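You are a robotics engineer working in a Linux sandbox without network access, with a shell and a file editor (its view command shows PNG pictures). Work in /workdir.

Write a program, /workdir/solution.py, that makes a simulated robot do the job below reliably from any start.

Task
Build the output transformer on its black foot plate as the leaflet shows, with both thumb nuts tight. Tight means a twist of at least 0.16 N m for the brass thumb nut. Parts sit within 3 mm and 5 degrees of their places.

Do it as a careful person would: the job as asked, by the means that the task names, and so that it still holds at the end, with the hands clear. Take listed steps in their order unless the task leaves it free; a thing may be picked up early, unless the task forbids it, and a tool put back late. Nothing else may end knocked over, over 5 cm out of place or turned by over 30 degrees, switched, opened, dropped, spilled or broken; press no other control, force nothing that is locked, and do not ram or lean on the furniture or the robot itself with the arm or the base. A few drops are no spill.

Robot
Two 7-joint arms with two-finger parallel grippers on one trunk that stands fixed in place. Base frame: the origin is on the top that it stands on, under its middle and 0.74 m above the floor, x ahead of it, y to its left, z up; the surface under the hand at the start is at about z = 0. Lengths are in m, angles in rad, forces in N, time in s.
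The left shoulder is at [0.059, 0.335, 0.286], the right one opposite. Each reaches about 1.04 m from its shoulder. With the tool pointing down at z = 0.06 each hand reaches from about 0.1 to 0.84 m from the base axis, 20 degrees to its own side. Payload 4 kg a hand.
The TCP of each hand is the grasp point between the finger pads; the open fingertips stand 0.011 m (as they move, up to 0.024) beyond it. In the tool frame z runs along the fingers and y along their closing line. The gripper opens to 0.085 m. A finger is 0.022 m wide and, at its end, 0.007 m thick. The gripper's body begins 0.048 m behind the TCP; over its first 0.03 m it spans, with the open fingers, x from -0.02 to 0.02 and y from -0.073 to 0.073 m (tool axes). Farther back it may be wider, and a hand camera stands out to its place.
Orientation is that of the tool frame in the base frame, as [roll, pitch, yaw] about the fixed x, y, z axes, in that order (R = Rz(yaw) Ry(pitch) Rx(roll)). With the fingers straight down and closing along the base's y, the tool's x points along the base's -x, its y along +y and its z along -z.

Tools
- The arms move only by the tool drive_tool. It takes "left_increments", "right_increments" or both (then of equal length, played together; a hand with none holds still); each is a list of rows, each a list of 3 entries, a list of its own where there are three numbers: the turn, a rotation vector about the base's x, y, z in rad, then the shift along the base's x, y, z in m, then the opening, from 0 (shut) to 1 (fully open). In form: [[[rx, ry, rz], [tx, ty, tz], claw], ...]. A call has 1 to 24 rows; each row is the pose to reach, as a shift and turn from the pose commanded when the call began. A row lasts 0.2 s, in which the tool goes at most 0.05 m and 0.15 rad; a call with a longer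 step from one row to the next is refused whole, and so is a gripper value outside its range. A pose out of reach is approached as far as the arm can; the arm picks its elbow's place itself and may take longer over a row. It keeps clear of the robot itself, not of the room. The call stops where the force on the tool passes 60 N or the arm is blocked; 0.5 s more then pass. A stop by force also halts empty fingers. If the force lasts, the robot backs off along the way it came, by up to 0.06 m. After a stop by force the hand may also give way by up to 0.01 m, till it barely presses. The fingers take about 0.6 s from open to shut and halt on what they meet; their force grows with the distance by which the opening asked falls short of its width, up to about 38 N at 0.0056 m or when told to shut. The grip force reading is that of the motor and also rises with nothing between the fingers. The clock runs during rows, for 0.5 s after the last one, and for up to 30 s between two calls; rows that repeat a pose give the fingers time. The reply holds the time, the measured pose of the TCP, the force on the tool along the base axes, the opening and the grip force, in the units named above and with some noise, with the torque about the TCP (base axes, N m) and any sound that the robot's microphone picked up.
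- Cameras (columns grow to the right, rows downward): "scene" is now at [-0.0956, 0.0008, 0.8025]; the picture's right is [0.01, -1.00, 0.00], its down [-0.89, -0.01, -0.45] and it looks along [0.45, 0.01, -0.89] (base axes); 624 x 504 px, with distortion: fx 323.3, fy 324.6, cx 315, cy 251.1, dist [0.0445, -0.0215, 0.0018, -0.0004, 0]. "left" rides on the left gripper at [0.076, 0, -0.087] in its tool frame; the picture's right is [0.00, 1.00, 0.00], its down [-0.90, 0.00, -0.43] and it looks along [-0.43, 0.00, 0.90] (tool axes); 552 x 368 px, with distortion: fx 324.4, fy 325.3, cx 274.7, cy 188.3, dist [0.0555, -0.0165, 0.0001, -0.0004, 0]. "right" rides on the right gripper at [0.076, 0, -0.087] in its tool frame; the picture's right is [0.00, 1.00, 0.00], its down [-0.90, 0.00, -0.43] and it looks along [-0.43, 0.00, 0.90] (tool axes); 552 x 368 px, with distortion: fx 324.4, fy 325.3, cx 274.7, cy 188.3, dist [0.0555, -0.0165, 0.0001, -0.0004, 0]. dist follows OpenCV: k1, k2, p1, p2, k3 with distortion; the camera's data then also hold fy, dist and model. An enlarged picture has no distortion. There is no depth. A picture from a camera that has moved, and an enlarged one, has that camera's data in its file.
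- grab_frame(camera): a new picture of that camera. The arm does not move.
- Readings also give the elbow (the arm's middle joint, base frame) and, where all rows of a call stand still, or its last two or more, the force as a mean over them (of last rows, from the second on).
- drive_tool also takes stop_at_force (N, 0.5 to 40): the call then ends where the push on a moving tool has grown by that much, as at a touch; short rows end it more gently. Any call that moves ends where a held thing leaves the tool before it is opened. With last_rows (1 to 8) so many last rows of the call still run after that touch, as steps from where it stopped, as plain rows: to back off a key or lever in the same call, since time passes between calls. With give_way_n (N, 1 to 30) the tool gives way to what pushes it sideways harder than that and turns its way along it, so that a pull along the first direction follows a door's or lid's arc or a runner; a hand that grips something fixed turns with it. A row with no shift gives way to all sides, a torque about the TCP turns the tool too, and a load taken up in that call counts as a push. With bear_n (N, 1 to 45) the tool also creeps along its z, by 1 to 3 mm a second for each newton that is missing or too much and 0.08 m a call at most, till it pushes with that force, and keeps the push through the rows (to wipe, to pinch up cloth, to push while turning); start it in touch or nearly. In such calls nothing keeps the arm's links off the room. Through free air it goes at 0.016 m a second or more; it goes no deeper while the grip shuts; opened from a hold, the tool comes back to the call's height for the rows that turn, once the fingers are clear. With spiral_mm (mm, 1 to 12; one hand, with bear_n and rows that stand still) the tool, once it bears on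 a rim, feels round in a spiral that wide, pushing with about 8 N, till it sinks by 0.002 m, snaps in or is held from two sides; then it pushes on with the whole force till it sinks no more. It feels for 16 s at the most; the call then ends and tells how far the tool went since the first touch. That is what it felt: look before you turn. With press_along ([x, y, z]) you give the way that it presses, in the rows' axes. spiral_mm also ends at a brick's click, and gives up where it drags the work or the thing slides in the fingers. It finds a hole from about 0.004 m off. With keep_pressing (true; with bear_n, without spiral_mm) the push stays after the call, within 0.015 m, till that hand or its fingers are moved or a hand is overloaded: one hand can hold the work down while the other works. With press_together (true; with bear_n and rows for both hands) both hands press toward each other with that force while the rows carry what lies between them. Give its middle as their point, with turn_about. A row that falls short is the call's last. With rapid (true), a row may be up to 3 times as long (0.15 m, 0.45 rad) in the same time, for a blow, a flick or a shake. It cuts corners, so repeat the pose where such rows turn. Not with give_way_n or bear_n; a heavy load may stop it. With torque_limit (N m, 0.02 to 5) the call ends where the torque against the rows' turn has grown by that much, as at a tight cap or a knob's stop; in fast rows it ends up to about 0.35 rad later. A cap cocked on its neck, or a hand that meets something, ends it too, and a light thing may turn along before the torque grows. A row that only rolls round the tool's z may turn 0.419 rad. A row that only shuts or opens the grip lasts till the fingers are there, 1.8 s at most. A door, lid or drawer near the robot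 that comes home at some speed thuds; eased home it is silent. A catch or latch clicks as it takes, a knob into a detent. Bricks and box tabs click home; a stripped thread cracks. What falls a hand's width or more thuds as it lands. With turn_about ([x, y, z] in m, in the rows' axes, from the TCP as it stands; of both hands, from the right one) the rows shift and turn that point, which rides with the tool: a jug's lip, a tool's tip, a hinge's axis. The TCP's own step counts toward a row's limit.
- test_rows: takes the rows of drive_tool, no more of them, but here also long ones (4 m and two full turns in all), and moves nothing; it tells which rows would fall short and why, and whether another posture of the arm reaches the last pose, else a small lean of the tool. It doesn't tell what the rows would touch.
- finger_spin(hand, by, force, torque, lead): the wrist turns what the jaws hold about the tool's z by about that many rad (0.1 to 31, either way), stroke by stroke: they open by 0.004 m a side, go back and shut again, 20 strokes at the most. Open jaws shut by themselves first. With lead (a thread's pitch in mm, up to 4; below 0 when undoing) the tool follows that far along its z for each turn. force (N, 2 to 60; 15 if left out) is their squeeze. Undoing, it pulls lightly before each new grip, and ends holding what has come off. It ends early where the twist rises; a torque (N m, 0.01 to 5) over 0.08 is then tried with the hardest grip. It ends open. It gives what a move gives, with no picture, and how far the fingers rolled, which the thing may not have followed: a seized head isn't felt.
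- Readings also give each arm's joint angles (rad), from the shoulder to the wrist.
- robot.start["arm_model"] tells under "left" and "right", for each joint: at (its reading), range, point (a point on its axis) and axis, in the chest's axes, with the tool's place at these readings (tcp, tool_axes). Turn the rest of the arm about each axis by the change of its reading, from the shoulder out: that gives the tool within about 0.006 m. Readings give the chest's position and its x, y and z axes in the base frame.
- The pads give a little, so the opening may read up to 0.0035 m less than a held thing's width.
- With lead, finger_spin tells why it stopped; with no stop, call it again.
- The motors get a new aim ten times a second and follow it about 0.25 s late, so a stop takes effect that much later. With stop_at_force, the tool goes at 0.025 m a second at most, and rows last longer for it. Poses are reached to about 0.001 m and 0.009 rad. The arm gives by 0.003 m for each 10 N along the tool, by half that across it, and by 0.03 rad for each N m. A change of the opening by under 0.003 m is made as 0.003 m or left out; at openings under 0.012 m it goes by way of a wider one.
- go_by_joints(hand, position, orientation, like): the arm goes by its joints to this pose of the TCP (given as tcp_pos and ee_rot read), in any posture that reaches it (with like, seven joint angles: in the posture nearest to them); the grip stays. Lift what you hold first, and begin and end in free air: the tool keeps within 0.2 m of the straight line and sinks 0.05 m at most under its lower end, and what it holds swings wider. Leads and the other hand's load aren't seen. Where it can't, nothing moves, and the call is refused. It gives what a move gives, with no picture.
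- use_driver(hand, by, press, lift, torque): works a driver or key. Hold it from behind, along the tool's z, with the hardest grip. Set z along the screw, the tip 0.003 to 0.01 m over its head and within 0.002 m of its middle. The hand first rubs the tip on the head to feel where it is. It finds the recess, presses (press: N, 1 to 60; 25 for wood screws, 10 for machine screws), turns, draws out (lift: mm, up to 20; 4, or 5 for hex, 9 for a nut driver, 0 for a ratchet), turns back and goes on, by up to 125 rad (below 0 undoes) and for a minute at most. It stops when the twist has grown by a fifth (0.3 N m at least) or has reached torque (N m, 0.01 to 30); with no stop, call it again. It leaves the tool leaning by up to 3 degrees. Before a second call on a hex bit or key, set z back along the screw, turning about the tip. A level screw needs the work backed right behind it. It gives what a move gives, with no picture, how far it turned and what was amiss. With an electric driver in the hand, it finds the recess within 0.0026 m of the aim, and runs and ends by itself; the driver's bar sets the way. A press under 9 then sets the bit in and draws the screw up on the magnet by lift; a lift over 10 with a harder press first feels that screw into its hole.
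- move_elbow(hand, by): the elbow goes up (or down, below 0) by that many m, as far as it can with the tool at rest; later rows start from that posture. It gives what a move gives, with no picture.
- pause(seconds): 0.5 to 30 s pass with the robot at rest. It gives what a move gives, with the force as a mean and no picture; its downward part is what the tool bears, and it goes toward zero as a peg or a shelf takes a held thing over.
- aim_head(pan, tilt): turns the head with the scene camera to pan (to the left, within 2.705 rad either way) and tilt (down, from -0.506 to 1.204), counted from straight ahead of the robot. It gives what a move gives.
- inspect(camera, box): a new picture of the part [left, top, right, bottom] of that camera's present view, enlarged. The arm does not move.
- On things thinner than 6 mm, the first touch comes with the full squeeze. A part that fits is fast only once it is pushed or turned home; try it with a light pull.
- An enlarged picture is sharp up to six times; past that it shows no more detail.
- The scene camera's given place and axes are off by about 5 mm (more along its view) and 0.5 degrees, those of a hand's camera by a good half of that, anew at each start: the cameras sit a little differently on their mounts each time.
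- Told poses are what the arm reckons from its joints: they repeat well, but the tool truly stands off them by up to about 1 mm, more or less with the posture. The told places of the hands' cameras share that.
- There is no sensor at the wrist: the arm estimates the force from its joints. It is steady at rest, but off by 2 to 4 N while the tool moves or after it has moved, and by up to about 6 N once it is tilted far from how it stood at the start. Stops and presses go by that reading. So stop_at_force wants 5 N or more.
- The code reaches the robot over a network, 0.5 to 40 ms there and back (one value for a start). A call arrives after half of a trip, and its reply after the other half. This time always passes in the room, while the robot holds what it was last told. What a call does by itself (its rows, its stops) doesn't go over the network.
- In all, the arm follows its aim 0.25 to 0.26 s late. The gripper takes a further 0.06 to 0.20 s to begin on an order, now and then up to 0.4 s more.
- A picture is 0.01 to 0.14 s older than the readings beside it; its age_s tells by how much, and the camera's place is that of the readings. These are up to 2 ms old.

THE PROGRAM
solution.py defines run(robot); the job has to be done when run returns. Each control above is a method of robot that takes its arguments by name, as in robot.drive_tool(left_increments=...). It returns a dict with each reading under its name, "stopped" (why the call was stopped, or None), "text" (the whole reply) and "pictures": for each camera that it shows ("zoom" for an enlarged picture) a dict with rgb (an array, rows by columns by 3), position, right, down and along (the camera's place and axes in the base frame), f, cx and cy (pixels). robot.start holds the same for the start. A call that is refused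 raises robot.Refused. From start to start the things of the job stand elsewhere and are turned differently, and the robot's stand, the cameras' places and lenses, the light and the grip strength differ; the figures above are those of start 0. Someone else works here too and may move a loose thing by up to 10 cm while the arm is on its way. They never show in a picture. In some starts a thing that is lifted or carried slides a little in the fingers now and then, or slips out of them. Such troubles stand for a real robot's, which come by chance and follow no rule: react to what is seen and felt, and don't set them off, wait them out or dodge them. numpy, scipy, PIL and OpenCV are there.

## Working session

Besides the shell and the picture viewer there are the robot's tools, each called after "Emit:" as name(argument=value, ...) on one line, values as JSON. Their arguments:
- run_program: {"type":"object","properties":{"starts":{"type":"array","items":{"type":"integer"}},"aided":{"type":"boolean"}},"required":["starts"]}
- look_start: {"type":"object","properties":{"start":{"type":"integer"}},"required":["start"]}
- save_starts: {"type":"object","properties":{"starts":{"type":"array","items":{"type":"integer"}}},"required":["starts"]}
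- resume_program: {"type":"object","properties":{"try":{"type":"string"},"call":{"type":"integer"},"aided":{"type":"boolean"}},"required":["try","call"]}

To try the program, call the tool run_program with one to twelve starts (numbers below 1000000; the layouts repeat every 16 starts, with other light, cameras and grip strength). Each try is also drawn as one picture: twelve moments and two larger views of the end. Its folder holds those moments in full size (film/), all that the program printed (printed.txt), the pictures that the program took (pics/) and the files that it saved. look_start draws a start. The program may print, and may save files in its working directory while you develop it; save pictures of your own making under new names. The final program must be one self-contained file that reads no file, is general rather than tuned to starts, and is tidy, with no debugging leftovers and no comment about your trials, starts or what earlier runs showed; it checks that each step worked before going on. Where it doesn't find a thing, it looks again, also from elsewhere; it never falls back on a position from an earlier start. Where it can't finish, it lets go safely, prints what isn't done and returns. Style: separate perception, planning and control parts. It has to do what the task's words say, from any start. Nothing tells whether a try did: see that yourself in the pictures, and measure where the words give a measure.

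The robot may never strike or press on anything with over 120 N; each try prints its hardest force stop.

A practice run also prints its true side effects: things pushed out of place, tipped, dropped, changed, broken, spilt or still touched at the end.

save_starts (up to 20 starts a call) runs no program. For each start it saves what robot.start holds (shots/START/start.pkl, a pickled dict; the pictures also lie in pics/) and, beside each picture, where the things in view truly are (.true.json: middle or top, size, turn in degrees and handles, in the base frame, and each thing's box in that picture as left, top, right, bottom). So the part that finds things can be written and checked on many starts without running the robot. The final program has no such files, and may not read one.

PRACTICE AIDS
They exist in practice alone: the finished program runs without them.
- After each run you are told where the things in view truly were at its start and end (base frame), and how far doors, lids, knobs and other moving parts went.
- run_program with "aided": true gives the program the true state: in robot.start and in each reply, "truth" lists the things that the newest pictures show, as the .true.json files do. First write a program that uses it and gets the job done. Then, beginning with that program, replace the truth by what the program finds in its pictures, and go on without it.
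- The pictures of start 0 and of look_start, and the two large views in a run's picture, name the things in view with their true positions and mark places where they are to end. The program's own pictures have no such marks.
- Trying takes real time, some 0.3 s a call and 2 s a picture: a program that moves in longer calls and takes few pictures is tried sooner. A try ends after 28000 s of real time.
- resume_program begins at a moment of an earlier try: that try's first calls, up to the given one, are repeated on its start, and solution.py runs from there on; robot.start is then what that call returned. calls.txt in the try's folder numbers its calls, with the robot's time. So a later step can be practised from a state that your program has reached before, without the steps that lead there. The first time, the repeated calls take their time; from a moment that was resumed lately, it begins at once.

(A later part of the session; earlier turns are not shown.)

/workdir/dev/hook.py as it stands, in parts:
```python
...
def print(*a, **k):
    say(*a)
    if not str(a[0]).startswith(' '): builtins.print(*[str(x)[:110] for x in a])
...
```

```bash
cd /workdir && md5sum solution.py && wc -l solution.py && ls runs | tail -20 && tail -40 runs/054_start89/printed.txt
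```

```text
2002e3052640d65581ebbfb8a1070042  solution.py
2589 solution.py
052_start77
052_start78
052_start79
052_start80
053_start81
053_start82
053_start83
053_start84
053_start85
053_start86
053_start88
053_start90
054_start87
054_start89
054_start91
054_start92
054_start93
054_start94
054_start95
054_start96
Setback: the jaws didn't close on the red coil
Setback: the red coil isn't where it was seen
Setback: the left arm stopped short: stopped in row 2 (left hand): the held thing left the tool; the commanded pose is now the measured one
Setback: the left arm stopped short: stopped in row 4 (left hand): the held thing left the tool; the commanded pose is now the measured one
Setback: the left arm stopped short: stopped in row 4 (left hand): the held thing left the tool; the commanded pose is now the measured one
Setback: there is no way to grip the thumb nut
Setback: no thumb nut is seen
Setback: there is no way to grip the thumb nut
Setback: no thumb nut is seen
Setback: there is no way to grip the thumb nut
Setback: no thumb nut is seen
Setback: the thumb nut isn't where it was seen
Setback: no thumb nut is seen
Setback: there is no way to grip the thumb nut
Setback: no thumb nut is seen
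Setback: no thumb nut is seen
Setback: there is no way to grip the thumb nut
Setback: the jaws didn't close on the thumb nut
Setback: the thumb nut isn't where it was seen
Setback: no thumb nut is seen
Setback: there is no way to grip the thumb nut
Setback: no thumb nut is seen
Setback: there is no way to grip the thumb nut
Setback: no thumb nut is seen
Setback: there is no way to grip the thumb nut
Setback: no thumb nut is seen
Setback: there is no way to grip the thumb nut
Setback: no thumb nut is seen
Setback: there is no way to grip the thumb nut
Not finished (too many attempts have failed): not built in: thumb nut; the thumb nuts aren't known to be tight.
```

View /workdir/runs/054_start89/film.png

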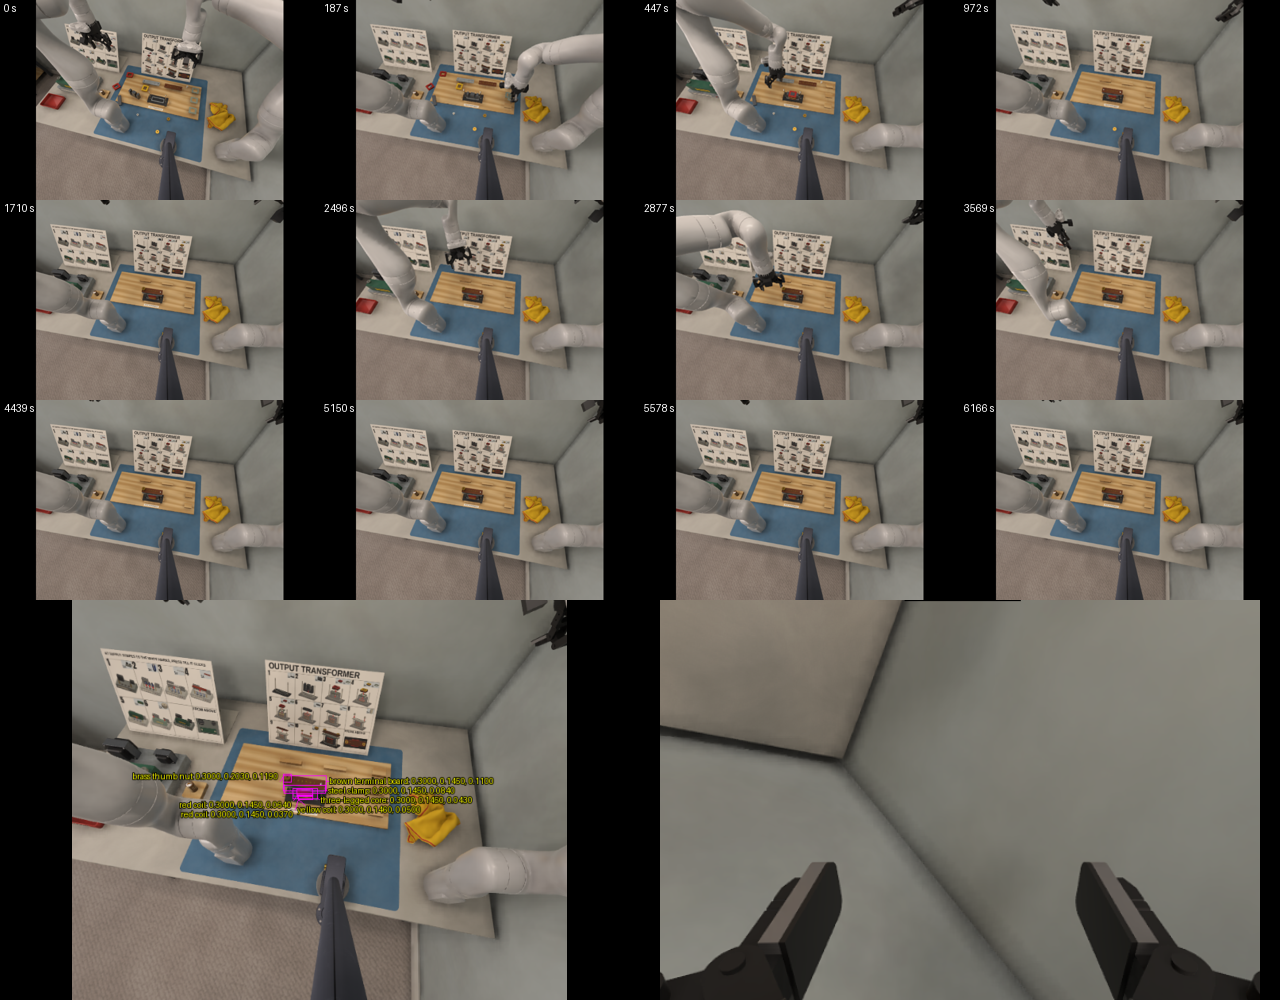

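```bash
cd /workdir && for d in runs/053_* runs/054_*; do echo "== $d"; grep -v '^$' $d/printed.txt | cut -c1-170 | sort | uniq -c | head -12; done; ls runs/054_start89; python3 -c "import ast;ast.parse(open('solution.py').read());print('parses')"; grep -nE "open\(|pickle|imwrite|\.save\(|truth" solution.py | head
```

```text
== runs/053_start81
      1 The transformer is built and both thumb nuts are tight.
== runs/053_start82
      1 The transformer is built and both thumb nuts are tight.
== runs/053_start83
      1 Setback: the left arm stopped short: stopped in row 5 (left hand): the held thing left the tool; the commanded pose is now the measured one
      1 Setback: the right arm stopped short: stopped in row 5 (right hand): the held thing left the tool; the commanded pose is now the measured one
      1 The transformer is built and both thumb nuts are tight.
== runs/053_start84
      1 Setback: the jaws didn't close on the red coil
      1 Setback: the red coil isn't where it was seen
      1 Setback: the right arm stopped short: stopped in row 2 (right hand): the held thing left the tool; the commanded pose is now the measured one
      1 The transformer is built and both thumb nuts are tight.
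== runs/053_start85
      1 The transformer is built and both thumb nuts are tight.
== runs/053_start86
      1 The transformer is built and both thumb nuts are tight.
== runs/053_start88
      1 Setback: the core bar isn't where it was seen
      1 Setback: the yellow coil isn't where it was seen
      1 The transformer is built and both thumb nuts are tight.
== runs/053_start90
      1 Setback: the left arm stopped short: stopped in row 4 (left hand): the held thing left the tool; the commanded pose is now the measured one
      1 Setback: the terminal board doesn't go home
      1 The transformer is built and both thumb nuts are tight.
== runs/054_start87
      1 The transformer is built and both thumb nuts are tight.
== runs/054_start89
      1 Not finished (too many attempts have failed): not built in: thumb nut; the thumb nuts aren't known to be tight.
     11 Setback: no thumb nut is seen
      1 Setback: the jaws didn't close on the red coil
      1 Setback: the jaws didn't close on the thumb nut
      1 Setback: the left arm stopped short: stopped in row 2 (left hand): the held thing left the tool; the commanded pose is now the measured one
      2 Setback: the left arm stopped short: stopped in row 4 (left hand): the held thing left the tool; the commanded pose is now the measured one
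      1 Setback: the red coil isn't where it was seen
      2 Setback: the thumb nut isn't where it was seen
     10 Setback: there is no way to grip the thumb nut
== runs/054_start91
      1 Setback: the left arm stopped short: stopped in row 5 (left hand): the held thing left the tool; the commanded pose is now the measured one
      1 The transformer is built and both thumb nuts are tight.
== runs/054_start92
      1 Setback: the yellow coil isn't where it was seen
      1 The transformer is built and both thumb nuts are tight.
== runs/054_start93
      1 Setback: the core bar isn't where it was seen
      1 Setback: the jaws didn't close on the core bar
      1 The transformer is built and both thumb nuts are tight.
== runs/054_start94
      1 Setback: the red coil isn't where it was seen
      1 Setback: the right arm stopped short: stopped in row 2 (right hand): the held thing left the tool; the commanded pose is now the measured one
      1 The transformer is built and both thumb nuts are tight.
== runs/054_start95
      1 Setback: the left arm stopped short: stopped in row 1 (left hand): the held thing left the tool; the commanded pose is now the measured one
      1 The transformer is built and both thumb nuts are tight.
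== runs/054_start96
      1 The transformer is built and both thumb nuts are tight.
calls.txt
film
film.png
pics
printed.txt
solution.py
parses
```

View /workdir/runs/054_start96/film.png

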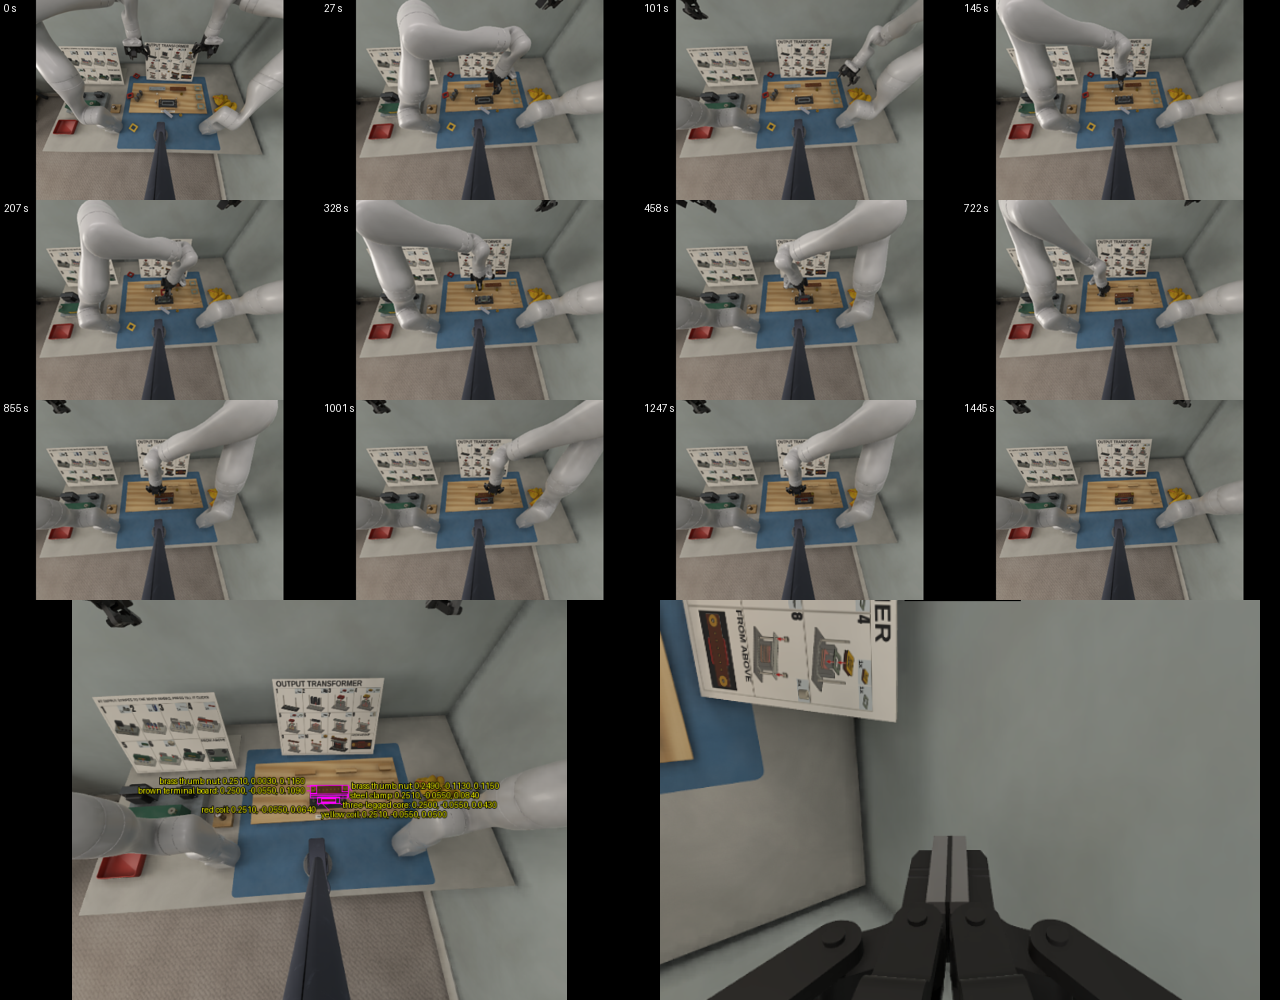

